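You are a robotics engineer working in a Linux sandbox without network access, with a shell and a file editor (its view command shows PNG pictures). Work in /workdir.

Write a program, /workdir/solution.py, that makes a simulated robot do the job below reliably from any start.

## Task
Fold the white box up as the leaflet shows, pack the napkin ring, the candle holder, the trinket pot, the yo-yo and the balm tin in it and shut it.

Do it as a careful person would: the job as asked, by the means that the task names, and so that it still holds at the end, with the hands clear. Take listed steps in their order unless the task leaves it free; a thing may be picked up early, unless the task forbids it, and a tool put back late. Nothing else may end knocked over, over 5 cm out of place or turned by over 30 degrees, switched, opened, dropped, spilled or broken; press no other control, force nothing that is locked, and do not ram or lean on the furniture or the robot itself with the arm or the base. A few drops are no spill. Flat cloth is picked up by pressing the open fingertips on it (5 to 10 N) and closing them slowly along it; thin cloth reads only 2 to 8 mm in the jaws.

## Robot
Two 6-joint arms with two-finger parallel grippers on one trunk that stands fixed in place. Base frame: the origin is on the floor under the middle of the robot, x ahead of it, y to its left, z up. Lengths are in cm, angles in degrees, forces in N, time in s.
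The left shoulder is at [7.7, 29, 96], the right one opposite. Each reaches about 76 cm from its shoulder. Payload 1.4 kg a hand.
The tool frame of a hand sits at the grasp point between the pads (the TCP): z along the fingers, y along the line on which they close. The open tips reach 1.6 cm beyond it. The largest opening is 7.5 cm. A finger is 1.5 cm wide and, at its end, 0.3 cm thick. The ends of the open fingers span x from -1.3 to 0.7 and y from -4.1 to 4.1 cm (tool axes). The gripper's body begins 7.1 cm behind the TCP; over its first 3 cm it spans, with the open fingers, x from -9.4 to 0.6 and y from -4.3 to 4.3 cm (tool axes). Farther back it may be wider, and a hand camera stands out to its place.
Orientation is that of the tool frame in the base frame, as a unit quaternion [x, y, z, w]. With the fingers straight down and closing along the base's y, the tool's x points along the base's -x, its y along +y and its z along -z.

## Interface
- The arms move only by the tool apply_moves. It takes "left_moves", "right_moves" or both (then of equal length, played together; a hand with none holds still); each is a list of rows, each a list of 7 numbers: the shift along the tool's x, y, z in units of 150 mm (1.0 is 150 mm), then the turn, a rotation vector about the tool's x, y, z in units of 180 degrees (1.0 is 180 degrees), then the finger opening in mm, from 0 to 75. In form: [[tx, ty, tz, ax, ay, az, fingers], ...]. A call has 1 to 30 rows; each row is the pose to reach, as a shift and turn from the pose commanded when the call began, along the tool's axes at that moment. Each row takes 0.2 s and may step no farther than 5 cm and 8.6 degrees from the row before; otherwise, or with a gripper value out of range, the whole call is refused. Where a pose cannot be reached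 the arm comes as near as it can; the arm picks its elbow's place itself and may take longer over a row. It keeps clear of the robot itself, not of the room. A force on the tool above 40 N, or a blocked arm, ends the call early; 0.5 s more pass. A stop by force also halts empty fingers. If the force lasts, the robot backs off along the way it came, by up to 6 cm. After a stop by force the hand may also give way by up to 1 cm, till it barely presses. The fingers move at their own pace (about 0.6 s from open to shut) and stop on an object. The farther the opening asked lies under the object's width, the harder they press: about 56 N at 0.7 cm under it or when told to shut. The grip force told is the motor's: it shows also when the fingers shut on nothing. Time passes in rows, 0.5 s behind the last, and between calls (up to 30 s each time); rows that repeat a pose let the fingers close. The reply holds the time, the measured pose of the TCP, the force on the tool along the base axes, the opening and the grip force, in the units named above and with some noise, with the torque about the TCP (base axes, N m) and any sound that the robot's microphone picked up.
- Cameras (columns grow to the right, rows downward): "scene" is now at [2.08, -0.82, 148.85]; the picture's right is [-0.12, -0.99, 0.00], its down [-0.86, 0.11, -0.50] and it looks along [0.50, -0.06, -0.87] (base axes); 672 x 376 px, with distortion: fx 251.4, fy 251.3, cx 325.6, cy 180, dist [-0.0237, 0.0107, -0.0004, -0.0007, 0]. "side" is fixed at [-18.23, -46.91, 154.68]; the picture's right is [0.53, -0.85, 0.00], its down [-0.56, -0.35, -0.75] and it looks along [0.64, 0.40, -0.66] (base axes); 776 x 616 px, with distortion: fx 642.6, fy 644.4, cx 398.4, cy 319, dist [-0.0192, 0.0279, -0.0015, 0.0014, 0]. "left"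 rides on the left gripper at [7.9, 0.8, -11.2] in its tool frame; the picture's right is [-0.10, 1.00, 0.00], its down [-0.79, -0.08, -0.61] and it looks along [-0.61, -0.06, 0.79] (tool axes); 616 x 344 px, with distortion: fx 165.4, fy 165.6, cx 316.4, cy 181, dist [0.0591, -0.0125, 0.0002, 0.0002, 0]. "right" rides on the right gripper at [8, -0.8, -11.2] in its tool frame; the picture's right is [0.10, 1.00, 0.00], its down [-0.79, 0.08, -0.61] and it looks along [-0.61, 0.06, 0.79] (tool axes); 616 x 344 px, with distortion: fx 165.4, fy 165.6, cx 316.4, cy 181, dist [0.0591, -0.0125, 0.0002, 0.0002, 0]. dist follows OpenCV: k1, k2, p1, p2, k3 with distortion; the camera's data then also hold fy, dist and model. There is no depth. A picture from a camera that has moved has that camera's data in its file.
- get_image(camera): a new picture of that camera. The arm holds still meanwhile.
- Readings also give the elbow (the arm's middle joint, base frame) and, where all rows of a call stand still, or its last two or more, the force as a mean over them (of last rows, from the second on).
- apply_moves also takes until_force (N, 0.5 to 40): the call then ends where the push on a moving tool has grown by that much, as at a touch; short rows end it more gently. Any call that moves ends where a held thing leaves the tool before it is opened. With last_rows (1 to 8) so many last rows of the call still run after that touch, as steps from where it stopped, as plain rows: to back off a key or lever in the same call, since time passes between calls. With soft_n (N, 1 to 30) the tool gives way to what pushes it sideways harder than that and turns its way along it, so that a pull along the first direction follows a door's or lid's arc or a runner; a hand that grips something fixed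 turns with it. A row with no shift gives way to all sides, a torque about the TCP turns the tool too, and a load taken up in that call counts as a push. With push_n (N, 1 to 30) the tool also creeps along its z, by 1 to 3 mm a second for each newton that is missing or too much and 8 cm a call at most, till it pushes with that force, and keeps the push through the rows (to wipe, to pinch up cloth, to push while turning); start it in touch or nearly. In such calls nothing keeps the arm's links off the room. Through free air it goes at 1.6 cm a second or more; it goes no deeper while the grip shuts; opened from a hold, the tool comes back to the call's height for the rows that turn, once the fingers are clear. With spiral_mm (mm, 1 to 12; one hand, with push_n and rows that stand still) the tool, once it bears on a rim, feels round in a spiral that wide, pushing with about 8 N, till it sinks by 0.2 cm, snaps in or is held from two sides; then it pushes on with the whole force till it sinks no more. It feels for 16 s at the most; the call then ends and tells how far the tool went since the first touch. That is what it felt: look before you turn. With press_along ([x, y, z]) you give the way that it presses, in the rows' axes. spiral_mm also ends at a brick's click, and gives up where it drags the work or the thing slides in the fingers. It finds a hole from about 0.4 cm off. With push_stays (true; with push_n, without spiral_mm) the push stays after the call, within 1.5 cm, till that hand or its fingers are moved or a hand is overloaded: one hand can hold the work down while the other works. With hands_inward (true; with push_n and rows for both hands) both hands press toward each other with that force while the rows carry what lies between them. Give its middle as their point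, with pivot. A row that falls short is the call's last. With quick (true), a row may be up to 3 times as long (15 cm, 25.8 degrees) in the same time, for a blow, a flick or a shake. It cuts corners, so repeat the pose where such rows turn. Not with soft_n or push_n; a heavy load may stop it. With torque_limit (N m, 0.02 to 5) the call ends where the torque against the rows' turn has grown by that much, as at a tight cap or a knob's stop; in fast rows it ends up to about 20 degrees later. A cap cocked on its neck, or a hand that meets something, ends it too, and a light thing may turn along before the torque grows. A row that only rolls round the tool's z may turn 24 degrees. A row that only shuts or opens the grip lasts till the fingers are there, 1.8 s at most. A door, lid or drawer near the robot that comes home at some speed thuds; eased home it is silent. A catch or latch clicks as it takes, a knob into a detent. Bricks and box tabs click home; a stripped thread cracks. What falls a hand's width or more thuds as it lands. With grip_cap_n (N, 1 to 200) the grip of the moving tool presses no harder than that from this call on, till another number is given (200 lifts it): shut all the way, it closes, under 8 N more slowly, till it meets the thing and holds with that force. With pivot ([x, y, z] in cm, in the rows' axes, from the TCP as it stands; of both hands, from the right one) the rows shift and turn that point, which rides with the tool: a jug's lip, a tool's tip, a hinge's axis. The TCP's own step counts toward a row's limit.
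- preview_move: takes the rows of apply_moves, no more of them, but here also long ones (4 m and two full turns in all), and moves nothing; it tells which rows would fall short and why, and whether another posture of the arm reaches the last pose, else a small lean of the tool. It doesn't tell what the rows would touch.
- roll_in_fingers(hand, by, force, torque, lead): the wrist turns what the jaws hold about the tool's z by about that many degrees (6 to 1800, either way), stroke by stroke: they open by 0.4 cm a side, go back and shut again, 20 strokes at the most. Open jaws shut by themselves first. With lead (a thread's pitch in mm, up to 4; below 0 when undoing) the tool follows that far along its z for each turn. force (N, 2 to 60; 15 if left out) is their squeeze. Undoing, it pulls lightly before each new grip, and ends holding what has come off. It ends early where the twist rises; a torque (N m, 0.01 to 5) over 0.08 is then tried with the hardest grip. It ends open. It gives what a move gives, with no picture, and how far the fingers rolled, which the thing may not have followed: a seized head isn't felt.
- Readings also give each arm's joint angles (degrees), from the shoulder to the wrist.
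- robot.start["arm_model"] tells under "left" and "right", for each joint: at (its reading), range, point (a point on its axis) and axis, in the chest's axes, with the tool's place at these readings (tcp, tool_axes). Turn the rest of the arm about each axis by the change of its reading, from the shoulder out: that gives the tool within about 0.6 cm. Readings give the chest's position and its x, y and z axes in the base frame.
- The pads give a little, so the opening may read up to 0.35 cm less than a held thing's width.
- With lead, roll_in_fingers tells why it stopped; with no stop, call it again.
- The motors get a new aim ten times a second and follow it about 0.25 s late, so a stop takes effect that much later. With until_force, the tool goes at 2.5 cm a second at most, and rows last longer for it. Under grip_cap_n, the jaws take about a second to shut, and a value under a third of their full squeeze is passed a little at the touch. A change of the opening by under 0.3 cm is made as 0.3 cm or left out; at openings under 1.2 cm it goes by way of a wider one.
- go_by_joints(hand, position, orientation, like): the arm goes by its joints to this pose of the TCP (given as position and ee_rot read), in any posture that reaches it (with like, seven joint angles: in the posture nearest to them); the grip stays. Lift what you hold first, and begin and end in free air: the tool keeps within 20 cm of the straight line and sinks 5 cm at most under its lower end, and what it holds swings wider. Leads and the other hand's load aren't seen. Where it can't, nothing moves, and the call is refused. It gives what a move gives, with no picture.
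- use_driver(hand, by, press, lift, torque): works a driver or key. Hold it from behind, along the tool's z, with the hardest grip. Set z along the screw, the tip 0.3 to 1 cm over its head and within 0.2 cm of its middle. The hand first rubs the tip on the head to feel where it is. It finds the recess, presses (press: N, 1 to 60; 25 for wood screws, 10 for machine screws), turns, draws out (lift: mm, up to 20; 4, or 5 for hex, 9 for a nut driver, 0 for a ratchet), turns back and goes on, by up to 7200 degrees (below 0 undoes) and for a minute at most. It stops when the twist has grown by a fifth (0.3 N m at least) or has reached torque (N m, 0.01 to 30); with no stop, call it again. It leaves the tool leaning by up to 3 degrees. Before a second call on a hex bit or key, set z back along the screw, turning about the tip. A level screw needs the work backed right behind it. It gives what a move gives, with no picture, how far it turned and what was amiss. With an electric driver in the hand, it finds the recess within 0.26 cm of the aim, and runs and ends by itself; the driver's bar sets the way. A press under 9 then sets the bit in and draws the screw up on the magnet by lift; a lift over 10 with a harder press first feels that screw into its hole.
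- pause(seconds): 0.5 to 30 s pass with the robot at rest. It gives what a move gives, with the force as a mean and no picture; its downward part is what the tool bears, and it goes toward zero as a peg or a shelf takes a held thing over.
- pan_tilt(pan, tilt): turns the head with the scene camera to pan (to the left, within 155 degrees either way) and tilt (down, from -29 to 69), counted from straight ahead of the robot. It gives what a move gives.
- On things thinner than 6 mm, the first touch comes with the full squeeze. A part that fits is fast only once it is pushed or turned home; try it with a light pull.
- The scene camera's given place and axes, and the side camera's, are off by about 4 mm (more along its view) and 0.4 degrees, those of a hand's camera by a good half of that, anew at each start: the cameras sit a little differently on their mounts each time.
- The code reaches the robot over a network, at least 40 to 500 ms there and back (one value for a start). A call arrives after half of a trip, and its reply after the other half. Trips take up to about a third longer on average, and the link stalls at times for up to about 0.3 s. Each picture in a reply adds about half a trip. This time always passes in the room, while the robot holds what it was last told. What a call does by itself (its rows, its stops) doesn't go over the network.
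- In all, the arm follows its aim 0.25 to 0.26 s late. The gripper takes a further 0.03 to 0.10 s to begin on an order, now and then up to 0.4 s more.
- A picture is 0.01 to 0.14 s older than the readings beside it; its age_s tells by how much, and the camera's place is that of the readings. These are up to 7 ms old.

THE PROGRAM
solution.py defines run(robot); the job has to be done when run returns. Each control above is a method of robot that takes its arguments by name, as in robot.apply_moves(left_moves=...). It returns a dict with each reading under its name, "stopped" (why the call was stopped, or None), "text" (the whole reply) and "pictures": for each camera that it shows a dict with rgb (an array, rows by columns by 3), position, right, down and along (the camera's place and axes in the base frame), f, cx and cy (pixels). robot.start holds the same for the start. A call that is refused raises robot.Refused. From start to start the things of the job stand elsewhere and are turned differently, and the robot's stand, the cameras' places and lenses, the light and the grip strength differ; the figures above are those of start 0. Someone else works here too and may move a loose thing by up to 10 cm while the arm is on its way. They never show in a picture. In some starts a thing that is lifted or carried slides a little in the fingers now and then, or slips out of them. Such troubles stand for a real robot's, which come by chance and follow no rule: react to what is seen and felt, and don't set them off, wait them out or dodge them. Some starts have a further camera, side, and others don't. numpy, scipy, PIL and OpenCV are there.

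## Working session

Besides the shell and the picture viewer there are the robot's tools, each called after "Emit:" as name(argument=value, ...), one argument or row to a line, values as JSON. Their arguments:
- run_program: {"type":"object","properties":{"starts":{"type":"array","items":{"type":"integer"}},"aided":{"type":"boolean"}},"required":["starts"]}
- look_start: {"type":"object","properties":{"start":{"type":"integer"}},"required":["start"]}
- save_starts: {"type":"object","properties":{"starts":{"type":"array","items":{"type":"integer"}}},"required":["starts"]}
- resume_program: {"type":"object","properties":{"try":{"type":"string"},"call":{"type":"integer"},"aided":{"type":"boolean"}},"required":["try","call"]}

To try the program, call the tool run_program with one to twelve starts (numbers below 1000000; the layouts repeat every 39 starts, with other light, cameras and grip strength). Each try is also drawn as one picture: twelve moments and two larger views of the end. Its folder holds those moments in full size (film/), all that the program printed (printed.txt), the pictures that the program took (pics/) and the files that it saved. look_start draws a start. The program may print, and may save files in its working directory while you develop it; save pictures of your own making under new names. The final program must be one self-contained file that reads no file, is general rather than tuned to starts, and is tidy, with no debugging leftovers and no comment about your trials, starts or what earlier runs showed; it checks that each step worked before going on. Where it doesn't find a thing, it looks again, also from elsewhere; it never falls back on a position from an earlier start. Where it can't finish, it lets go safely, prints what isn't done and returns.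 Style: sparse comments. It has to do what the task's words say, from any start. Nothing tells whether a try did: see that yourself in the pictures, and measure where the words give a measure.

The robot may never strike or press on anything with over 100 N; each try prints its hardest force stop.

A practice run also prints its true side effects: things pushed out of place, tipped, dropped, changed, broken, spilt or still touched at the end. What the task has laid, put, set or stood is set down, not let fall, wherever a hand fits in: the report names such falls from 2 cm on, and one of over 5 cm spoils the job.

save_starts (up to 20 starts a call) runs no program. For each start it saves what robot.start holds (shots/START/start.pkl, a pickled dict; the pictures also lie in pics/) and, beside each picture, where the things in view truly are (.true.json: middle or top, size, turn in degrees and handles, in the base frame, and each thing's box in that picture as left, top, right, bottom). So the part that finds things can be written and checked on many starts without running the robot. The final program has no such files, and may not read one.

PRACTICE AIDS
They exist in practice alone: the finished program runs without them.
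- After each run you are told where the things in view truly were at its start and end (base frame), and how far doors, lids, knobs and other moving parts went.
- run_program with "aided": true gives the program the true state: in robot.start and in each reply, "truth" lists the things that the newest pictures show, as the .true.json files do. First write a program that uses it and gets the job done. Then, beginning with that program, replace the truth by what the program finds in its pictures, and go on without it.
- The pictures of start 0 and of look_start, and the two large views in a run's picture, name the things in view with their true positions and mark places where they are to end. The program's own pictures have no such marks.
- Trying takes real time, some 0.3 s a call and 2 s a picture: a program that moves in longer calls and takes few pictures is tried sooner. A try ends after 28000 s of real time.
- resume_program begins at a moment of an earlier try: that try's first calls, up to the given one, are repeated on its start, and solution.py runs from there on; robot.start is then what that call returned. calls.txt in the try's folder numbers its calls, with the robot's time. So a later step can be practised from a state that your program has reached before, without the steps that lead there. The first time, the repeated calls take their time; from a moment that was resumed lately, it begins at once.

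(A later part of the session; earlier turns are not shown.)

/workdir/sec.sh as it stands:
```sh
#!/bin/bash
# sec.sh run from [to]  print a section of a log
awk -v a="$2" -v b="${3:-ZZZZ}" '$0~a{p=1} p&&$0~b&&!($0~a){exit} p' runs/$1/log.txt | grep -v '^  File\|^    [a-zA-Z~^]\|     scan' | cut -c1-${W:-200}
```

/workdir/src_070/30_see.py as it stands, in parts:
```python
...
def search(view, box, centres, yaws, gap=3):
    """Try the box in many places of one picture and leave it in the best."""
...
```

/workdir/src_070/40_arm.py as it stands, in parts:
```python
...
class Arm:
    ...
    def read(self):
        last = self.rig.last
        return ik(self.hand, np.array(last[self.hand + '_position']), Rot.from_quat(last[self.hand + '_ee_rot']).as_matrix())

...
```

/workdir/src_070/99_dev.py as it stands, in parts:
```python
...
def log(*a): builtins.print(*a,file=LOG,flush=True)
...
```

```bash
cd /workdir && W=200 ./sec.sh 070_start4 '== tuck' | head -60; cat src/20_box.py
```

```text
== tuck #679 t=1074 real=1501
     e33 f49 back 90.5 lid 57.8 flap 49.0 | l [-0.29  6.12  6.02] e[-0.29  0.13 -0.03] F[-4.7, 1.8, 3.4] w5.6 0.3 | r [-0.   -6.01 14.11] e[-0.    0.02  0.04] F[1.2, -0.4, 3.1] w3.01 0.1 
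     e33 f75 back 89.5 lid 60.2 flap 65.7 | l [-0.19  5.85  6.05] e[-0.19 -0.14 -0.  ] F[0.8, 0.7, 0.6] w5.6 0.8 | r [-0.16 -5.46 12.96] e[-0.16  0.1  -0.11] F[-0.7, -2.3, 2.6] w3.01 0.0 
     e33 f95 back 89.4 lid 60.4 flap 90.4 | l [-0.2   5.81  6.07] e[-0.2  -0.18  0.02] F[1.6, 1.4, 1.9] w5.6 0.4 | r [-0.2  -4.75 12.41] e[-0.2   0.16 -0.08] F[1.6, -4.0, 2.2] w3.01 0.1 
     e33 f112 back 89.1 lid 60.5 flap 110.1 | l [-0.23  5.8   6.06] e[-0.23 -0.19  0.01] F[-0.1, 4.8, 2.5] w5.6 1.0 | r [-0.28 -4.16 12.  ] e[-0.28  0.06 -0.2 ] F[-0.8, -5.4, 3.0] w3.01 0.4 
     e22 f110 back 90.1 lid 62.4 flap 121.6 | l [-0.13  5.1   6.24] e[-0.13 -0.76  0.4 ] F[-2.6, 2.5, 1.0] w5.6 0.7 | r [-0.27 -4.72  9.95] e[-0.27  0.46  0.41] F[-0.6, -2.2, 4.6] w3.01 1.1 
     e17 f107 back 90.1 lid 68.0 flap 122.3 | l [-0.15  4.98  6.04] e[-0.15 -0.8   0.39] F[-3.5, 4.5, 1.2] w5.6 0.7 | r [-0.26 -4.96  8.76] e[-0.26  0.56  0.44] F[-4.6, -1.7, 2.8] w3.04 1.7 
     e14 f104 back 90.5 lid 70.4 flap 121.6 | l [-0.12  4.89  5.96] e[-0.12 -0.84  0.43] F[-4.7, 3.0, 0.7] w5.6 0.8 | r [-0.3  -5.13  8.11] e[-0.3   0.6   0.54] F[0.2, -1.1, 3.1] w3.04 1.4 
     e12 f102 back 90.5 lid 72.6 flap 120.6 | l [-0.13  4.81  5.85] e[-0.13 -0.9   0.4 ] F[-3.1, 4.0, 0.4] w5.6 1.0 | r [-0.28 -5.27  7.64] e[-0.28  0.57  0.57] F[-0.4, -1.1, 3.8] w3.04 1.5 
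     let go back 89.2 lid 75.1 flap 96.1 | l [0.07 5.59 5.32] e[ 0.07 -0.11 -0.13] F[-0.5, 0.4, 2.8] w5.6 0.3 | r [ 0.02 -7.52  8.09] e[0.02 0.17 0.36] F[-0.5, 0.8, -3.5] w3.01 0.2 
     down back 89.2 lid 87.7 flap 91.7 | l [0.05 5.32 4.78] e[ 0.05 -0.28 -0.19] F[-3.6, 1.8, 3.3] w5.18 0.4 | r [  0.11 -11.04  11.07] e[ 0.11 -0.04  0.07] F[0.0, -0.1, -2.0] w0.0 40.0 
== press #691 t=1099 real=1548
     pressed back 89.1 lid 91.3 flap 88.8 | l [0.   5.6  4.63] e[ 0.   -0.01 -0.33] F[-1.8, 0.9, 2.3] w5.18 0.1 | r [-0.11 -5.31  5.31] e[-0.11 -0.01  0.01] F[-0.6, -0.1, 3.1] w0.0 39.7 
     rim front 89.5 rim 85.0 inner 94.2 | r [-0.09 -7.51  4.77] e[-0.09 -0.16 -0.53] F[1.2, 0.5, 11.4] w0.0 40.1 
     lids (186, 91, 78, 77) (181, 89, 86, 92) (180, 89, 79, 96) (179, 89, 92, 87)
   lid 186 91 (89.1) 78 (92.4) 77 (87.6)
  FAILED Failed('the lid does not stay shut')
     lids (194, 89, 92, 87) (170, 90, 79, 96) (169, 91, 77, 77) (169, 90, 86, 92)
   lid 194 89 (89.1) 92 (92.4) 87 (87.6)
== press #709 t=1134 real=1602
     pressed back 89.1 lid 92.4 flap 87.6 | l [-10.62  48.16  24.17] e[-0.11  0.1   0.17] F[0.9, -0.2, 0.6] w7.49 0.0 | r [ 0.03 -5.29  5.2 ] e[ 0.03  0.01 -0.1 ] F[-0.5, -0.2, 2.1] w0.0 40.1 
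     rim front 90.5 rim 85.0 inner 94.2 | r [-0.2  -7.36  5.15] e[-0.2  -0.01 -0.15] F[2.3, -1.9, 17.4] w0.0 39.8 
     lids (179, 88, 92, 87) (174, 88, 79, 96) (170, 88, 86, 92) (169, 89, 76, 78)
   lid 179 88 (89.1) 92 (92.1) 87 (87.5)
END real 1633 cpu 49
# ---------------------------------------------------------------- the box

CARD = .3


def build_panels():
    """name: parent, a point on the crease, the crease's axis, outline in the flat blank."""
    def both(half):
        return half + [(-x, y) for x, y in half[::-1]]

    panels = {
        'floor': (None, (0, 0), X, both([(7.65, -7.9), (7.65, 7.9)])),
        'front': ('floor', (0, -7.9), -X, both([(7.75, -13.02), (7.75, -7.9)])),
        'rim': ('front', (0, -13.02), -X, both([(7.4, -13.69), (7.4, -13.02)])),
        'inner': ('rim', (0, -13.69), -X, both([(2.4, -18.75), (2.6, -19.03), (5.75, -19.03), (5.95, -18.75),
                                                (7.15, -18.75), (7.4, -13.69)])),
        'back': ('floor', (0, 7.9), X, both([(7.65, 7.9), (7.65, 13.02)])),
        'lid': ('back', (0, 13.02), X, both([(7.2, 13.02), (7.2, 27.8)])),
        'flap': ('lid', (0, 27.8), X, both([(6.85, 27.8), (5.6, 32.05)]))}
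    for s, n in ((-1, 'L'), (1, 'R')):
        for name, parent, at, axis, outline in (
                ('side', 'floor', (s * 7.65, 0), -s * Y, [(7.65, -7.57), (12.77, -7.57), (12.77, 7.57), (7.65, 7.57)]),
                ('front ear', 'side ' + n, (0, -7.57), -X,
                 [(7.95, -13.65), (11.6, -13.65), (12.6, -11.7), (12.6, -7.57), (7.95, -7.57)]),
                ('back ear', 'side ' + n, (0, 7.57), X, [(7.95, 7.57), (12.6, 7.57), (12.6, 11.5), (11.6, 13.45), (7.95, 13.45)]),
                ('wing', 'lid', (s * 7.2, 0), -s * Y,
                 [(7.2, 13.7), (8.3, 14.1), (9.6, 15.1), (10.7, 16.6), (11.5, 18.2), (11.5, 25.5), (7.2, 27.2)])):
            panels[f'{name} {n}'] = parent, at, axis, [(s * x, y) for x, y in outline][::s]
    return panels


PANELS = build_panels()
NAMES = list(PANELS)


class Box:
    def __init__(self):
        self.c, self.yaw, self.a = np.array([0, 0, TABLE]), 0., dict.fromkeys(PANELS, 0.)

    @property
    def B(self):
        return rot(Z, self.yaw)

    def at(self, x, y, z=0.):
        return self.c + self.B @ [x, y, z]

    def pose(self, x, y, z, R):
        return self.at(x, y, z), self.B @ R

    def local(self, p):
        return (p - self.c) @ self.B

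    def put(self, x, y, yaw):
        box = copy.copy(self)
        box.c, box.yaw = np.array([x, y, TABLE]), yaw
        return box

    def corners(self):
        return np.array([t + R @ [*p, 0] for name, (R, t) in self.frames().items() if name for p in PANELS[name][3]])

    def frames(self, **angles):
        frames = {None: (self.B, self.c + Z * CARD / 2)}
        for name, (parent, at, axis, _) in PANELS.items():
            R, t = frames[parent]
            A, p = rot(axis, angles.get(name, self.a[name])), np.array([*at, 0.])
            frames[name] = R @ A, t + R @ (p - A @ p)
        return frames

    def on(self, name, x, y, z=0., **angles):
        """Where a point of the flat blank is once the creases are at these angles."""
        R, t = self.frames(**angles)[name]
        return t + R @ [x, y, z]

    def distance(self, P, standing=False):
        """How far each point is from the card, or from the panels that don't lie flat."""
        frames, least = self.frames(), np.full(len(P), 99.)
        for name, walls in zip(PANELS, PANEL_WALLS):
            R, t = frames[name]
            if not standing or any(abs(self.a[hinge]) > 3 for hinge in lineage(name)):
                Q = (P - t) @ R
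                least = np.minimum(least, np.hypot(np.maximum(0, (Q[:, :2] @ walls[:, :2].T + walls[:, 2]).max(1)), Q[:, 2]))
        return least - CARD / 2
```

```bash
cd /workdir && cat src/74_pack.py; W=230 ./sec.sh 070_start22 '== pack' '== pry' | head -70
```

```text
# ---------------------------------------------------------------- packing

# the four corners of the box and its middle, with the tilt at which the tapered fingers clear the walls there
BERTHS = [(1, 1, 33), (-1, 1, 33), (1, -1, 21), (-1, -1, 21), (0, 0, 27)]
TILTS = {name: tilt for name, (_, _, tilt) in zip(THINGS, BERTHS)}
SEARCHES = [((34, -12, 20), lean(20, 0)), ((29, -24, 17), lean(10, -30)), ((28, -4, 17), lean(45, -30)),
            ((40, 2, 20), lean(30, 20)), ((50, -14, 18), lean(15, 30))]


def bearing(arm, p):
    return np.degrees(np.arctan2(p[1] - 30 * SIDE[arm.hand], p[0] - 6))


class Packer(Folder):
    def locate(self, names):
        """Find things from the head, and from the right hand where that fails."""
        self.park(*self.arms)
        feet = self.room.feet[self.box.distance(self.room.feet) > 1.5]
        for outlook in (None, *SEARCHES):
            if names and outlook:
                self.right.swing(np.add(outlook[0], Z * TABLE), outlook[1], grip=75, hold=2)
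            if names:
                view = self.view('right' if outlook else 'scene')
                names = [name for name in names if not self.see(view, name, feet)]
        if names:
            raise Failed('I cannot find the ' + ' and the '.join(names))

    def see(self, view, name, feet, least=.42):
        foot, score = spot(view, name, feet)
        if score > least:
            self.things[name] = foot = pinpoint(view, name, foot)
        DEV.thing(name, foot, score, view.told[0])  #D
        return score > least

    def look_inside(self, name):
        """Note where in the box a thing lies, if it does."""
        self.hover(self.right, *self.box.pose(0, 0, 0, lean(90, 29)), grip=75, height=11)
        self.look('right')
        feet = self.box.c + cuboid(np.arange(-5.4, 5.5, .3), np.arange(-5.4, 5.5, .3), [CARD]) @ self.box.B.T
        for other in (name, *self.packed):
            foot, score = spot(self.views[-1], other, feet)
            if score > .3:
                self.packed[other] = self.box.local(foot)
            DEV.thing(other, foot, score, 'inside')  #D
        return name in self.packed

    def grip_pose(self, name, foot, azimuth, tilt):
        return foot + Z * (THINGS[name][1] - 1), lean(azimuth, tilt)

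    def best_grip(self, name, foot, arms, tilts, turns=range(-135, 136, 15)):
        """The easiest way for the open fingers to stand around a thing at foot: arm, azimuth and tilt."""
        others, width = [n for n in self.things if n != name], min(7.5, 2 * THINGS[name][0] + 1.5)
        ways = [(abs(tilt - 25) / 12 + abs(turn) / 60 + 2 * (arm is self.left), arm, bearing(arm, foot) + turn, tilt)
                for arm in arms for tilt in tilts for turn in turns]
        best = .15, None
        for _, arm, azimuth, tilt in sorted(ways, key=lambda way: way[0]):
            p, R = self.grip_pose(name, foot, azimuth, tilt)
            gap = self.clearance(arm, p, R, width, others)
            if gap > best[0] and self.clearance(arm, *self.above(arm, p, R, 9), 7.5) > .3:
                best = gap, (arm, azimuth, tilt)
                if gap > .7:
                    break
        return best[1]

    def holds(self, arm, name):
        return abs(arm.width - 2 * THINGS[name][0] + .1) < .5

    def pick(self, name, arm, azimuth, tilt):
        DEV.step(f'pick {name} {arm.hand} {azimuth:.0f} {tilt}')  #D
        was, width = self.things.pop(name), min(75, 20 * THINGS[name][0] + 15)
        near = was + cuboid(np.arange(-13, 13, .4), np.arange(-13, 13, .4), [0.])
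        for far in (3.5, 1.5):
            self.hover(arm, *self.grip_pose(name, was, azimuth, tilt), grip=75)
            view = self.view(arm.hand)
            # in the hand's shadow it matches poorly, which will do if it is just where it was
            if not (self.see(view, name, near[self.box.distance(near) > 1.5])
                    or self.see(view, name, near[np.linalg.norm(near - was, axis=1) < 1.3], .14)):
                raise Moved(f'the {name} is not where it was')
            off, was = np.linalg.norm(self.things[name] - was), self.things[name]
            if off > far:
                raise Moved(f'the {name} has moved')
            if off < 1.5:
                break
        p, R = self.grip_pose(name, self.things.pop(name), azimuth, tilt)
        arm.move((p + Z * 2.3, R), grip=width, step=2, hold=2, cap=15)
        arm.true_up()
        arm.to(p, step=.8, hold=1)
        arm.move(grip=0, hold=7)
        DEV.say('gripped', arms=[arm])  #D
        if not self.holds(arm, name):
            raise Moved(f'the {name} is not in the fingers')
        self.carried = arm, p, R

    def carry(self, arm, name, foot, azimuth, tilt):
        """Bring the held thing to foot, low but for where walls are in the way; set it down and open the jaws a little."""
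        p, R = self.grip_pose(name, foot, azimuth, tilt)
        low = TABLE + THINGS[name][1] - 1
        start, held = self.above(arm, *arm.aim, low - TABLE + 3.2)
        shares = np.linspace(0, 1, 41)
        line = start + (p - start) * [1, 1, 0] * shares[:, None]
        walled = np.flatnonzero(self.box.distance(line, standing=True) < 6.5)
        k = max(0, walled[0] - 1) if len(walled) else 20
        half, over = held @ turned(turn_of(held.T @ R) * shares[k]), self.above(arm, p, R, low - TABLE + (6.6 if len(walled) else 3.2))
        for way in ([(start, held), (line[k], half)], [(np.r_[line[k, :2], over[0][2]], half), over], [(p + Z * 1.1, R)]):
            arm.move(*way, step=2, turn=5, hold=2)
            DEV.say('carry', arms=[arm])  #D
            if not self.holds(arm, name):
                self.carried = None
                raise Moved(f'the {name} has slipped out')
            arm.true_up()
        self.carried = None
        arm.to(p, step=.4, hold=2)
        DEV.thing(name, foot, 0, 'down')  #D
        arm.move(grip=20 * THINGS[name][0] + 5, hold=4)

    def shift(self, name, fits):
        """Move a thing to the nearest bare place that fits and where the right hand can take it again; false if there is none."""
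        way = self.best_grip(name, self.things[name], self.arms, (22, 10, 0, 32, 40, 47, -15, -30, -37))
        if way is None:
            return False
        arm, _, tilt = way
        feet = self.room.feet[(self.room.inland[self.room.cell(self.room.feet)] > 4) & (self.room.feet[:, 0] > 28)][::3]
        apart = np.min([np.linalg.norm(feet - p, axis=1) for n, p in self.things.items() if n != name] + [np.full(len(feet), 9)], 0)
        cost = np.linalg.norm(feet - self.things[name], axis=1) + 5 * (9 - apart)
        good = (apart > 6) & fits(feet) & (np.linalg.norm(feet[:, :2] - [6, -30], axis=1) < 54)
        for foot in feet[good][np.argsort(cost[good])][:240:4]:
            down = self.best_grip(name, foot, [arm], [tilt], range(-90, 91, 30))
            if down and self.best_grip(name, foot, [self.right], [TILTS[name]], range(-90, 91, 30)):
                break
        else:
            return False
        self.park(*(other for other in self.arms if other is not arm))
        self.pick(name, *way)
        DEV.step(f'shift {name} to {foot[:2]}')  #D
        self.carry(arm, name, foot, down[1], tilt)
        self.things[name] = foot
        arm.move(grip=min(75, 20 * THINGS[name][0] + 15), hold=1)
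        self.rise(arm)
        return True

    def berth(self, radius):
        """The first free place in the box, or else the top of what lies there: where to set a thing down, side and tilt."""
        def overlap(at):
            return max((THINGS[n][0] + radius - np.linalg.norm(p - at) for n, p in self.packed.items()), default=0)

        options = []
        for sx, sy, tilt in BERTHS:
            at = np.array([(4.7 - radius) * sx, {-1: radius - 6.3, 0: .6, 1: 7 - radius}[sy], CARD])
            if not sx:
                at = min(at + cuboid(np.linspace(-.6, .6, 7), np.linspace(-.6, .6, 7), [0.]), key=overlap)
            options.append((at, sx, tilt, 0) if overlap(at) < .6 else (at + Z * 2.2, 0, tilt, 9 - overlap(at)))
        return min(options, key=lambda option: option[3])[:3]

    def pack(self, name):
        """The fingers don't fit into a corner, so a thing is set down short of it and pushed there."""
        arm, box, radius = self.right, self.box, THINGS[name][0]
        at, sx, tilt = self.berth(radius)
        if not self.best_grip(name, self.things[name], [arm], [tilt]):
            self.shift(name, lambda feet: box.distance(feet) > 8)
        way = self.best_grip(name, self.things[name], [arm], [tilt, TILTS[name]])
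        if way is None:
            raise Failed(f'I cannot reach the {name}')
        self.pick(name, *way)
        DEV.step('pack ' + name)  #D
        self.carry(arm, name, box.at(*at), box.yaw + 90, way[2])
        if sx:
            R = box.B @ rot(Y, -19 * sx) @ lean(90, way[2])
            p = box.at(sx * (6.2 - 2 * radius), at[1], 1.2) - R[:, 1] * sx * (radius + .25)
            arm.move((p, R), step=.3, turn=3, hold=2)
            arm.move((p - box.B @ X * .25 * sx + Z * .3, R), self.above(arm, p - box.B @ X * sx * 2, R, 7), step=1)
        if not self.look_inside(name):
            raise Moved(f'the {name} is not in the box')


== pack balm tin #402 t=644 real=906
     carry | r [  5.6  -14.86   4.22] e[0.11 0.09 0.12] F[-4.1, -2.5, 0.6] w4.72 10.8 
     carry | r [2.35 4.62 7.6 ] e[0.05 0.02 0.1 ] F[-5.3, -6.3, -0.2] w4.72 10.6 
     carry | r [2.19 4.45 2.22] e[-0.11 -0.15 -0.08] F[0.2, -0.5, 1.7] w4.72 9.8 
   #406 down balm tin [41.3  12.69 74.3 ] 0.00 err [-1.4  -0.01] in box [2.3 4.7 1.1] tilt 0
   #412 look r 0.98/139 moved 0.55 [39.54  8.12] 0.2 err [-1.46 -0.08] 0.2
   #412 inside balm tin [42.52 12.94 74.3 ] 0.89 err [-1.38 -0.06] in box [2.9 4.8 1.1] tilt 0
== pick yo-yo right 26 33 #412 t=662 real=930
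   #414 right yo-yo [ 37.38 -14.7   74.  ] 0.82 err [-1.72 -0.3 ] in box [ -1.9 -22.6   1. ] tilt 0
     gripped | r [ -2.39 -22.88   0.96] e[-0.14 -0.07 -0.14] F[-1.0, -1.5, 1.7] w4.92 14.2 
== pack yo-yo #417 t=672 real=939
     carry | r [ -2.09 -14.6    4.33] e[0.15 0.02 0.03] F[-2.1, -0.9, 0.0] w4.92 14.7 
     carry | r [-2.18  4.5   7.71] e[ 0.02 -0.    0.01] F[-5.1, -5.3, 0.0] w4.92 14.4 
     carry | r [-2.3   4.37  2.44] e[-0.1  -0.13 -0.06] F[-1.4, -0.4, 2.6] w4.92 14.4 
   #421 down yo-yo [37.32 12.62 74.3 ] 0.00 err [-1.38 -0.18] in box [-2.3  4.6  1.3] tilt 1
   #427 look r 0.98/134 moved 0.30 [39.4   8.34] 0.4 err [-1.6   0.14] 0.4
   #427 inside yo-yo [36.07 12.82 74.3 ] 0.88 err [-1.53 -0.08] in box [-3.4  4.7  1.3] tilt 0
   #427 inside balm tin [42.97 13.76 74.3 ] 0.83 err [-1.63  0.46] in box [3.6 5.1 1.1] tilt 0
== pick candle holder right 68 21 #427 t=690 real=962
   #429 right candle holder [ 26.32 -20.96  74.  ] 0.72 err [-1.68 -0.06] in box [-13.  -29.1   0.9] tilt 0
     gripped | r [-13.25 -29.25   1.04] e[ 0.04 -0.05 -0.06] F[-1.4, -0.4, 1.4] w5.28 14.9 
== pack candle holder #432 t=701 real=972
     carry | r [ -4.74 -15.02   4.27] e[ 0.14  0.1  -0.03] F[-3.3, -3.1, 0.4] w5.28 14.6 
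     carry | r [ 1.98 -3.63  7.71] e[-0.02 -0.03  0.01] F[-5.6, -4.9, -0.5] w5.28 14.8 
     carry | r [ 1.95 -3.68  2.55] e[-0.05 -0.08  0.05] F[-2.6, -2.5, 1.0] w5.28 14.4 
   #436 down candle holder [41.43  4.75 74.3 ] 0.00 err [-1.57  0.15] in box [ 2.  -3.6  1.4] tilt 1
   #442 look r 0.99/141 moved 0.34 [39.57  8.11] 0.2 err [-1.43 -0.09] 0.2
   #442 inside candle holder [42.88  4.82 74.3 ] 0.72 err [-1.52  0.02] in box [ 3.4 -3.4  1.2] tilt 0
   #442 inside balm tin [43.16 13.22 74.3 ] 0.84 err [-1.44 -0.08] in box [3.6 5.1 1.1] tilt 0
   #442 inside yo-yo [36.26 12.6  74.3 ] 0.88 err [-1.34 -0.3 ] in box [-3.4  4.7  1.3] tilt 0
== pick napkin ring right 56 21 #442 t=719 real=994
   #444 right napkin ring [30.72 -8.7  74.  ] 0.58 err [-1.58 -0.2 ] in box [ -8.7 -16.7   0.9] tilt 0
     gripped | r [ -8.75 -16.7    1.  ] e[0.15 0.09 0.  ] F[-0.8, 0.0, 0.2] w4.4 15.0 
== pack napkin ring #447 t=730 real=1004
     carry | r [ -7.69 -14.7    4.31] e[0.23 0.17 0.11] F[-1.9, -3.2, 0.8] w4.4 14.4 
     carry | r [-2.4  -4.01  7.66] e[ 0.   -0.01  0.06] F[-0.8, -1.5, 1.5] w4.4 15.1 
     carry | r [-2.56 -4.09  2.38] e[-0.16 -0.09 -0.02] F[-0.8, -0.4, 2.4] w4.4 14.9 
   #451 down napkin ring [37.18  4.11 74.3 ] 0.00 err [-1.52  0.31] in box [-2.3 -4.4  1.2] tilt 1
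   #457 look r 0.97/135 moved 0.25 [39.45  8.27] 0.4 err [-1.55  0.07] 0.4
   #457 inside napkin ring [35.88  4.05 74.3 ] 0.36 err [-1.52  0.25] in box [-3.6 -4.4  1.2] tilt 0
   #457 inside balm tin [42.72 13.1  74.3 ] 0.83 err [-1.88 -0.1 ] in box [3.6 5.  1.1] tilt 0
   #457 inside yo-yo [36.12 12.75 74.3 ] 0.86 err [-1.48 -0.15] in box [-3.4  4.7  1.3] tilt 0
   #457 inside candle holder [43.07  5.3  74.3 ] 0.58 err [-1.63  0.4 ] in box [ 3.7 -3.3  1.2] tilt 0
== pick trinket pot right 12 27 #457 t=747 real=1022
   #459 right trinket pot [ 43.88 -22.02  74.  ] 0.71 err [-2.32 -0.32] in box [  5.2 -29.9   1. ] tilt 0
     gripped | r [  4.11 -30.33   1.05] e[-0.12 -0.01 -0.15] F[-0.4, 0.7, 1.8] w4.28 13.8 
== pack trinket pot #462 t=757 real=1030
     carry | r [  1.97 -14.93   4.49] e[0.15 0.14 0.09] F[-4.0, -1.8, 0.3] w4.28 14.2 
     carry | r [-0.64  0.25  7.85] e[-0.04  0.05  0.05] F[-5.1, -4.9, -0.3] w4.28 14.2 
     carry | r [-0.59  0.14  2.49] e[ 0.01 -0.06 -0.11] F[-1.3, -0.9, 1.3] w4.28 13.8 
   #466 down trinket pot [38.85  8.47 74.3 ] 0.00 err [-1.35 -0.53] in box [-0.8  0.8  1.3] tilt 0
   #470 look r 0.98/136 moved 0.24 [39.6   8.14] 0.2 err [-1.4  -0.06] 0.2
   #470 inside trinket pot [39.    9.03 74.3 ] 0.70 err [-1.2   0.03] in box [-0.8  0.8  1.3] tilt 0
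   #470 inside balm tin [43.48 13.25 74.3 ] 0.82 err [-1.12  0.05] in box [3.6 5.  1.1] tilt 0
   #470 inside yo-yo [36.28 12.62 74.3 ] 0.86 err [-1.32 -0.28] in box [-3.4  4.7  1.3] tilt 0
   #470 inside candle holder [43.51  4.85 74.3 ] 0.67 err [-1.29 -0.05] in box [ 3.8 -3.3  1.2] tilt 0
   #470 inside napkin ring [36.02  3.92 74.3 ] 0.38 err [-1.38  0.12] in box [-3.6 -4.4  1.2] tilt 0
== tow 39.0 -1.5 #470 t=771 real=1047
   #472 look r 0.99/228 moved 0.46 [39.37  8.36] 0.7 err [-1.63  0.16] 0.7
     pinched front 89.5 rim 87.0 inner 93.5 | r [-2.3  -7.68  3.61] e[ 0.   -0.13  0.01] F[-0.6, -0.8, 3.0] w0.88 31.6 
   #476 look s 0.99/216 moved 0.30 [39.62  8.33] 0.6 err [-1.38  0.03] 0.6
     towed front 89.5 rim 86.6 inner 93.9 | r [-2.69 -7.42  3.53] e[-0.16  0.1  -0.07] F[2.2, 4.3, -1.0] w0.88 32.7 
   #478 look s 0.99/237 moved 0.59 [38.83 -1.05] 0.4 err [-1.37  0.05] 0.4
```

View /workdir/runs/070_start22/film.png

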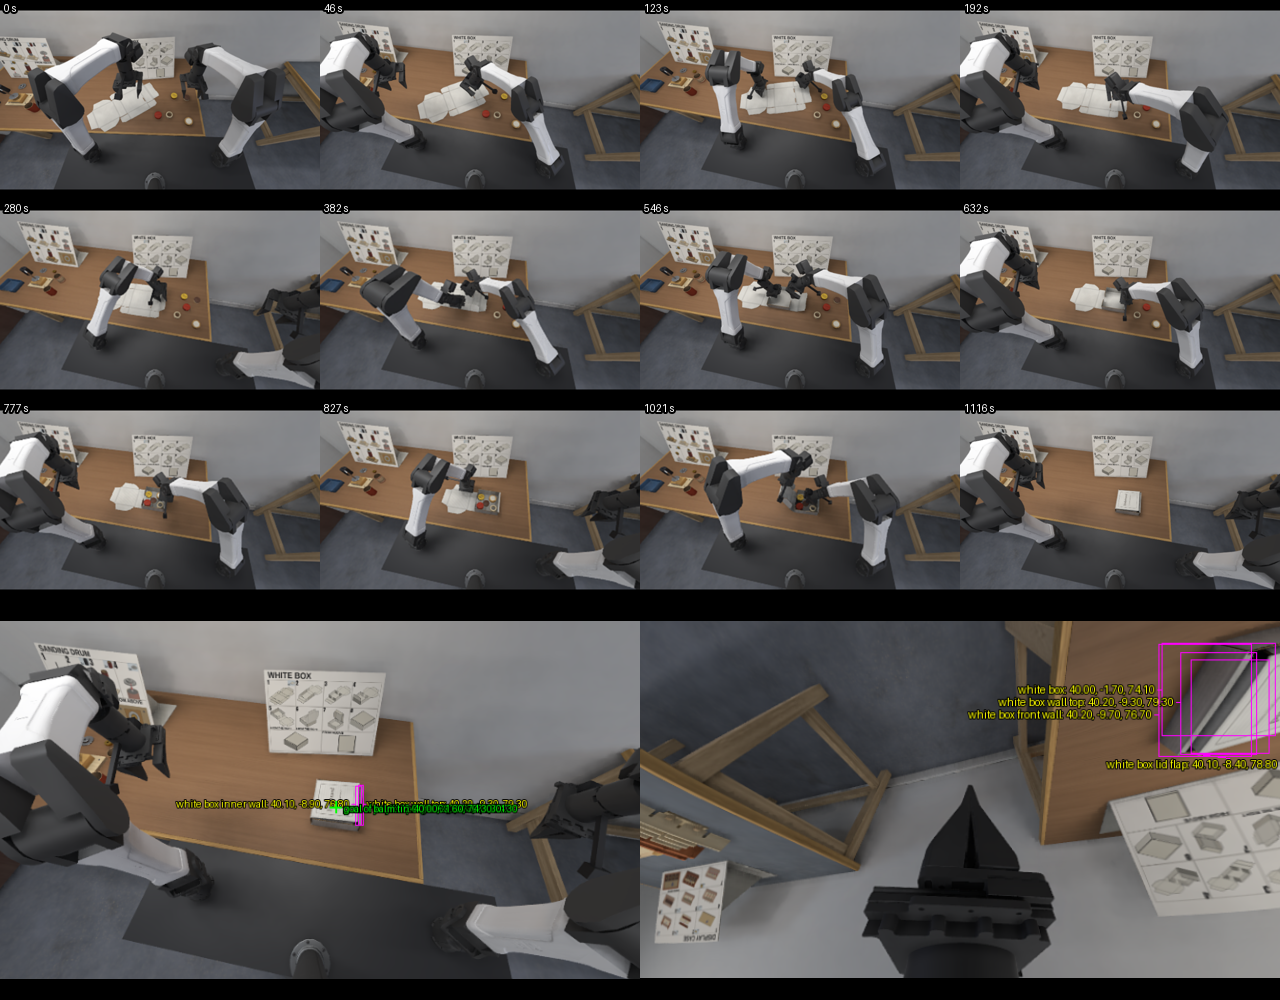

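```bash
cd /workdir && cat > t11.py <<'EOF'
import re,glob,sys
for d in sorted(glob.glob('runs/06[67]_start*')+glob.glob('runs/07*_start*')):
    try: L=open(d+'/log.txt').read().split('\n')
    except: continue
    pos={}; wing=None; pr=None
    for l in L:
        m=re.search(r'inside (.+?) \[.*in box \[(.*?)\]',l)
        if m: pos[m.group(1)]=[float(x) for x in m.group(2).split()]
        m=re.search(r'pressed back (\S+) lid (\S+) flap (\S+)',l)
        if m and pr is None: pr=m.groups(), re.findall(r'F\[(.*?)\]',l)[-1], re.findall(r'e\[(.*?)\]',l)[-1]
    if pr: print(d[5:], ' '.join(f"{k[:4]}({v[0]:.1f},{v[1]:.1f})" for k,v in pos.items()), pr)
EOF
python3 t11.py; grep -n "THINGS" src/35_room.py | head -3; sed -n 1,12p src/35_room.py; cat src/99_dev.py
```

```text
066_start1 balm(3.2,4.7) yo-y(-3.9,4.9) cand(3.6,-3.4) napk(-3.8,-4.0) trin(-0.1,1.1) (('87.1', '86.4', '91.4'), '-0.9, -9.7, 20.5', '-0.33  0.31  1.22')
066_start2 balm(3.5,4.4) yo-y(-3.6,4.8) cand(3.6,-3.1) napk(-4.0,-4.2) trin(0.0,0.7) (('88.1', '86.1', '92.2'), '-0.6, -9.5, 20.0', '-0.34  0.31  1.16')
066_start3 balm(3.3,4.9) yo-y(-3.8,4.7) cand(3.7,-3.5) napk(-3.8,-4.0) trin(-0.0,0.9) (('88.5', '92.7', '87.2'), '-0.3, 0.3, 2.5', ' 0.09  0.03 -0.03')
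066_start44 balm(3.9,4.9) yo-y(-3.7,4.7) cand(3.9,-3.3) napk(-3.6,-3.5) trin(-0.0,0.8) (('87.6', '92.6', '87.1'), '-0.7, -0.3, 2.3', '-0.13 -0.08  0.02')
066_start6 balm(3.4,4.9) yo-y(-3.8,4.7) cand(3.7,-3.5) napk(-3.7,-3.7) trin(-0.1,0.8) (('88.9', '92.6', '87.5'), '-0.3, 0.6, 3.1', '-0.19 -0.08 -0.15')
066_start7 balm(3.4,4.7) yo-y(-3.8,4.5) cand(3.6,-3.5) napk(-3.8,-3.6) trin(-0.1,1.4) (('87.5', '91.9', '87.7'), '-0.1, -0.2, 2.7', '-0.17 -0.16  0.07')
066_start75 balm(3.9,4.5) yo-y(-3.7,4.4) cand(3.5,-4.0) napk(-3.9,-4.1) trin(0.1,0.6) (('89.4', '89.0', '6.9'), '-1.1, -1.8, 6.9', '-0.25  0.11  0.33')
066_start9 balm(3.3,4.7) yo-y(-3.9,4.6) cand(3.8,-3.3) napk(-3.8,-3.9) trin(0.1,0.8) (('89.6', '88.8', '8.3'), '1.3, -2.2, 7.3', '-0.27  0.17  0.28')
067_start1 balm(3.2,4.7) yo-y(-3.8,4.6) cand(3.6,-3.2) napk(-3.7,-4.1) trin(-0.7,0.9) (('87.5', '92.8', '87.0'), '0.0, 0.3, 2.7', '-0.06  0.    0.01')
067_start10 balm(3.6,5.0) yo-y(-3.3,5.1) cand(3.7,-3.3) napk(-3.6,-4.2) trin(-0.6,0.7) (('87.5', '92.7', '87.0'), '-3.3, -0.4, 2.2', '-0.13 -0.08  0.01')
067_start12 balm(3.5,4.9) yo-y(-3.5,4.6) cand(4.0,-3.5) napk(-3.5,-3.8) trin(-0.3,0.6) (('87.5', '92.2', '87.5'), '-1.0, -0.4, 3.4', '-0.06 -0.06  0.06')
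067_start13 balm(3.8,4.9) yo-y(-3.4,4.7) cand(3.7,-3.1) napk(-3.6,-3.5) trin(0.5,1.4) (('87.5', '92.6', '87.1'), '-2.4, -0.1, 2.3', '-0.01  0.06 -0.03')
067_start15 balm(3.7,4.0) yo-y(-3.6,4.4) cand(3.8,-3.8) napk(-3.5,-4.1) trin(-0.4,0.2) (('90.4', '90.3', '90.0'), '-0.8, -0.3, 3.5', '-0.34 -0.17  0.1 ')
067_start21 balm(3.6,4.5) yo-y(-3.5,4.8) cand(3.8,-3.2) napk(-3.7,-4.3) trin(-0.6,0.7) (('87.1', '87.9', '90.3'), '1.2, -7.7, 18.7', '-0.36  0.29  0.99')
067_start32 balm(3.5,4.7) yo-y(-3.6,4.7) cand(3.9,-3.6) napk(-3.6,-3.9) trin(-0.4,0.7) (('87.6', '93.1', '86.7'), '2.6, 0.4, 1.0', '-0.14 -0.1  -0.07')
067_start36 balm(3.6,4.6) yo-y(-3.6,4.6) cand(3.6,-3.5) napk(-3.7,-4.1) trin(-0.6,0.8) (('88.1', '92.2', '87.6'), '-0.6, -1.1, 2.4', '-0.11  0.01  0.06')
067_start9 balm(3.3,5.1) yo-y(-3.8,4.4) cand(3.8,-3.2) napk(-3.7,-4.2) trin(-0.5,1.1) (('87.5', '92.4', '87.3'), '-0.6, -0.5, 3.5', '-0.09 -0.04  0.04')
070_start0 balm(3.5,5.2) yo-y(-3.6,4.8) cand(3.9,-2.9) napk(-3.6,-3.9) trin(-0.7,1.0) (('87.5', '92.6', '87.1'), '-1.2, -0.2, 2.8', '-0.32 -0.05  0.09')
070_start11 balm(3.7,4.6) yo-y(-3.4,5.0) cand(3.8,-3.1) napk(-3.6,-4.2) trin(-0.5,0.9) (('88.5', '91.9', '88.0'), '-0.2, -0.1, 2.5', '-0.26 -0.09 -0.  ')
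070_start14 balm(3.5,5.1) yo-y(-3.4,4.8) cand(3.6,-3.3) napk(-3.9,-4.0) trin(-0.7,0.8) (('87.5', '92.4', '87.2'), '-0.9, 0.3, 3.1', '-0.29 -0.26 -0.07')
070_start16 balm(3.6,4.9) yo-y(-3.7,4.2) cand(3.5,-3.7) napk(-3.7,-4.0) trin(0.4,1.0) (('88.1', '93.0', '86.9'), '-0.5, -0.3, 3.4', '-0.15 -0.03 -0.02')
070_start17 balm(3.5,5.0) yo-y(-3.5,4.5) cand(3.8,-3.2) napk(-3.7,-4.1) trin(-0.7,0.7) (('87.5', '92.2', '87.5'), '-0.1, -0.4, 3.1', '-0.04  0.02  0.12')
070_start18 balm(3.7,4.9) yo-y(-3.2,4.7) cand(3.9,-3.6) napk(-3.4,-3.8) trin(0.3,1.0) (('89.7', '90.7', '89.4'), '0.0, -0.1, 3.8', '-0.07 -0.01  0.02')
070_start19 balm(3.4,5.2) yo-y(-3.7,4.7) cand(3.8,-3.2) napk(-3.4,-3.6) trin(-0.3,0.7) (('88.5', '91.5', '88.4'), '-0.6, -0.2, 3.1', '-0.09  0.1   0.03')
070_start20 balm(3.5,4.6) yo-y(-3.5,4.2) cand(3.5,-3.8) napk(-3.8,-4.4) trin(0.4,1.0) (('87.1', '87.9', '90.3'), '0.1, -7.4, 17.8', '-0.26  0.3   1.01')
070_start22 balm(3.6,5.0) yo-y(-3.4,4.7) cand(3.8,-3.3) napk(-3.6,-4.4) trin(-0.8,0.8) (('87.1', '87.9', '90.4'), '0.8, -7.0, 16.3', '-0.37  0.19  0.85')
070_start23 balm(3.3,5.0) yo-y(-3.8,4.2) cand(3.9,-3.2) napk(-3.6,-3.6) trin(-0.7,0.6) (('88.1', '91.9', '87.9'), '-1.2, 0.3, 3.3', '-0.02 -0.08  0.1 ')
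070_start24 balm(3.5,4.8) yo-y(-3.5,5.0) cand(3.5,-3.6) napk(-3.7,-4.3) trin(-0.6,0.6) (('87.1', '87.9', '90.5'), '-0.5, -5.9, 16.3', '-0.13  0.37  0.95')
070_start4 balm(3.7,4.5) yo-y(-3.5,4.5) cand(3.9,-3.5) napk(-3.6,-4.2) trin(-0.5,0.5) (('89.1', '91.3', '88.8'), '-0.6, -0.1, 3.1', '-0.11 -0.01  0.01')
3:THINGS = {
18:    _, height, _, rings = THINGS[name]
31:    _, height, rim, rings = THINGS[name]
# name: radius, height, radius of the clearest rim, and rings of a tint (from, to, tint, spread);
# a second ring's brightness counts from the first one's
THINGS = {
    'balm tin': (2.4, 1.9, 2.4, [(.8, 2., (-.06, -.56, .45), (.08, .28, .5))]),
    'yo-yo': (2.5, 2.1, 2.45, [(.8, 2., (.72, .02, -.52), (.2, .12, .45))]),
    'candle holder': (2.7, 2.1, 1.85, [(.5, 1.4, (-.23, .21, .7), (.07, .07, .45)), (2.15, 2.5, (-.05, -.06, -.45), (.08, .1, .35))]),
    'napkin ring': (2.3, 2., 2.3, [(1.7, 2.05, (-.17, .12, .45), (.07, .07, .45)), (.3, 1., (-.1, .08, -.85), (.18, .15, .4))]),
    'trinket pot': (2.2, 2.2, 2.2, [(.7, 1.7, (.04, .125, -.42), (.07, .06, .35))])}
LEAFLET_LEAN = .42


def circle(degrees):
import pickle, builtins, time, traceback
np.set_printoptions(precision=2,suppress=True,linewidth=200)
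LOG=open('log.txt','w'); DRYRUN='DRY' in globals()
def log(*a): builtins.print(*a,file=LOG,flush=True)
TRUE={'front':'front wall','rim':'wall top','inner':'inner wall','back':'back wall','lid':'lid','flap':'lid flap','side L':'left side','side R':'right side','front ear L':'left front ear','front ear R':'right front ear','back ear L':'left back ear','back ear R':'right back ear','wing L':'left lid wing','wing R':'right lid wing'}
class Dev:
    def __init__(s): s.T={}; s.shots=[]; s.tag=''; s.touch=(); s.n=0; s.rig=None; s.fresh=set()
    def note(s,r):
        for t in r.get('truth') or []: s.T[t['name'].replace('white box ','')]=t; s.fresh.add(t['name'].replace('white box ',''))
    def keep(s,pic,view,parts): s.shots.append(dict(n=s.n,tag=s.tag,p=view.p,R=view.R,slack=view.slack,told=view.told,box=(s.rig.box.c.copy(),s.rig.box.yaw,dict(s.rig.box.a)),arms=[(a.hand,a.read(),a.error.copy(),a.width) for a in s.rig.arms],T=dict(s.T)))
    def step(s,tag,*touch):
        if tag.startswith(globals().get('STOP','zz')): log('== STOP',s.rig.last['time_s']); raise RuntimeError('stop')
        s.tag=tag; s.touch=touch; log('==',tag,f"#{s.n} t={s.rig.last['time_s']:.0f} real={time.time()-s.t0:.0f}")
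    def failed(s):
        s.fails=getattr(s,'fails',0)+1
        if s.fails>globals().get('MAXFAIL',6): raise RuntimeError('too many failures')
    def now(s,n): return s.T.get(TRUE[n],{}).get('now',float('nan'))
    def looked(s,cams,share,count,moved,names):
        b=s.rig.box; t=s.T.get('white box')
        log('  ',f'#{s.n} look',*[c[0] for c in cams],f'{share:.2f}/{count} moved {moved:.2f}',b.c[:2],f'{b.yaw:.1f}',*(['err',b.c[:2]-t['centre'][:2],f"{b.yaw-t['yaw']:.1f}"] if t else []),*[f'| {n} {b.a[n]:.0f} ({s.now(n)})' for n in names])
    def thing(s,name,foot,score,tag):
        b=s.rig.box; t=s.T.get(name); w=s.T.get('white box')
        log('  ',f'#{s.n}',tag,name,foot,f'{score:.2f}',*(['err',foot[:2]-t['centre'][:2],'in box',(np.array(t['centre'])-w['centre'])@rot(Z,w['yaw']),'tilt',t['tilt']] if t and w else []))
    def say(s,tag,*names,arms=None):
        r=s.rig; log('    ',tag,*[f'{n} {s.now(n)}' for n in names],*[f"| {a.hand[0]} {r.box.local(a.pose()[0])} e{(a.pose()[0]-a.aim[0])@r.box.B} F{r.last[a.hand+'_wrist_force']} w{a.width} {r.last[a.hand+'_finger_force']}" for a in (arms or r.arms)],r.last.get('heard') or '')
DEV=Dev(); DEV.t0=time.time()
_init=Rig.__init__
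def _init2(s,robot): DEV.rig=s; _init(s,robot)
Rig.__init__=_init2
class Tape:
    def __init__(s,robot):
        s.r=robot; s.Refused=robot.Refused; s.tape=[]; s.old=[]
        if RESUME: s.old=pickle.load(open(f'/workdir/runs/{RESUME[0]}/tape.pkl','rb'))[:RESUME[1]+1]
        s.start=s.old[0][2] if s.old else robot.start; s.tape.append(('start',{},s.start)); DEV.note(s.start)
    def __getattr__(s,name):
        def call(**kw):
            n=len(s.tape)
            if n<len(s.old):
                assert s.old[n][0]==name,(n,name,s.old[n][0]); r=s.old[n][2]
                for k,v in kw.items():
                    if k.endswith('moves') and (np.shape(v)!=np.shape(s.old[n][1].get(k)) or abs(np.array(v)-s.old[n][1][k]).max()>.004): log('REPLAY DIFFERS',n)
            else: r=getattr(s.r,name)(**kw)
            s.tape.append((name,kw,r)); DEV.n=n; DEV.note(r); return r
        return call
_run=run
def run(robot):
    t=Tape(robot)
    try: _run(t)
    except Exception: log(traceback.format_exc()); print('CRASH')
    log('END real',round(time.time()-DEV.t0),'cpu',round(time.process_time()))
    if not DRYRUN: pickle.dump(t.tape,open('tape.pkl','wb')); pickle.dump(DEV.shots,open('shots.pkl','wb'))
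```

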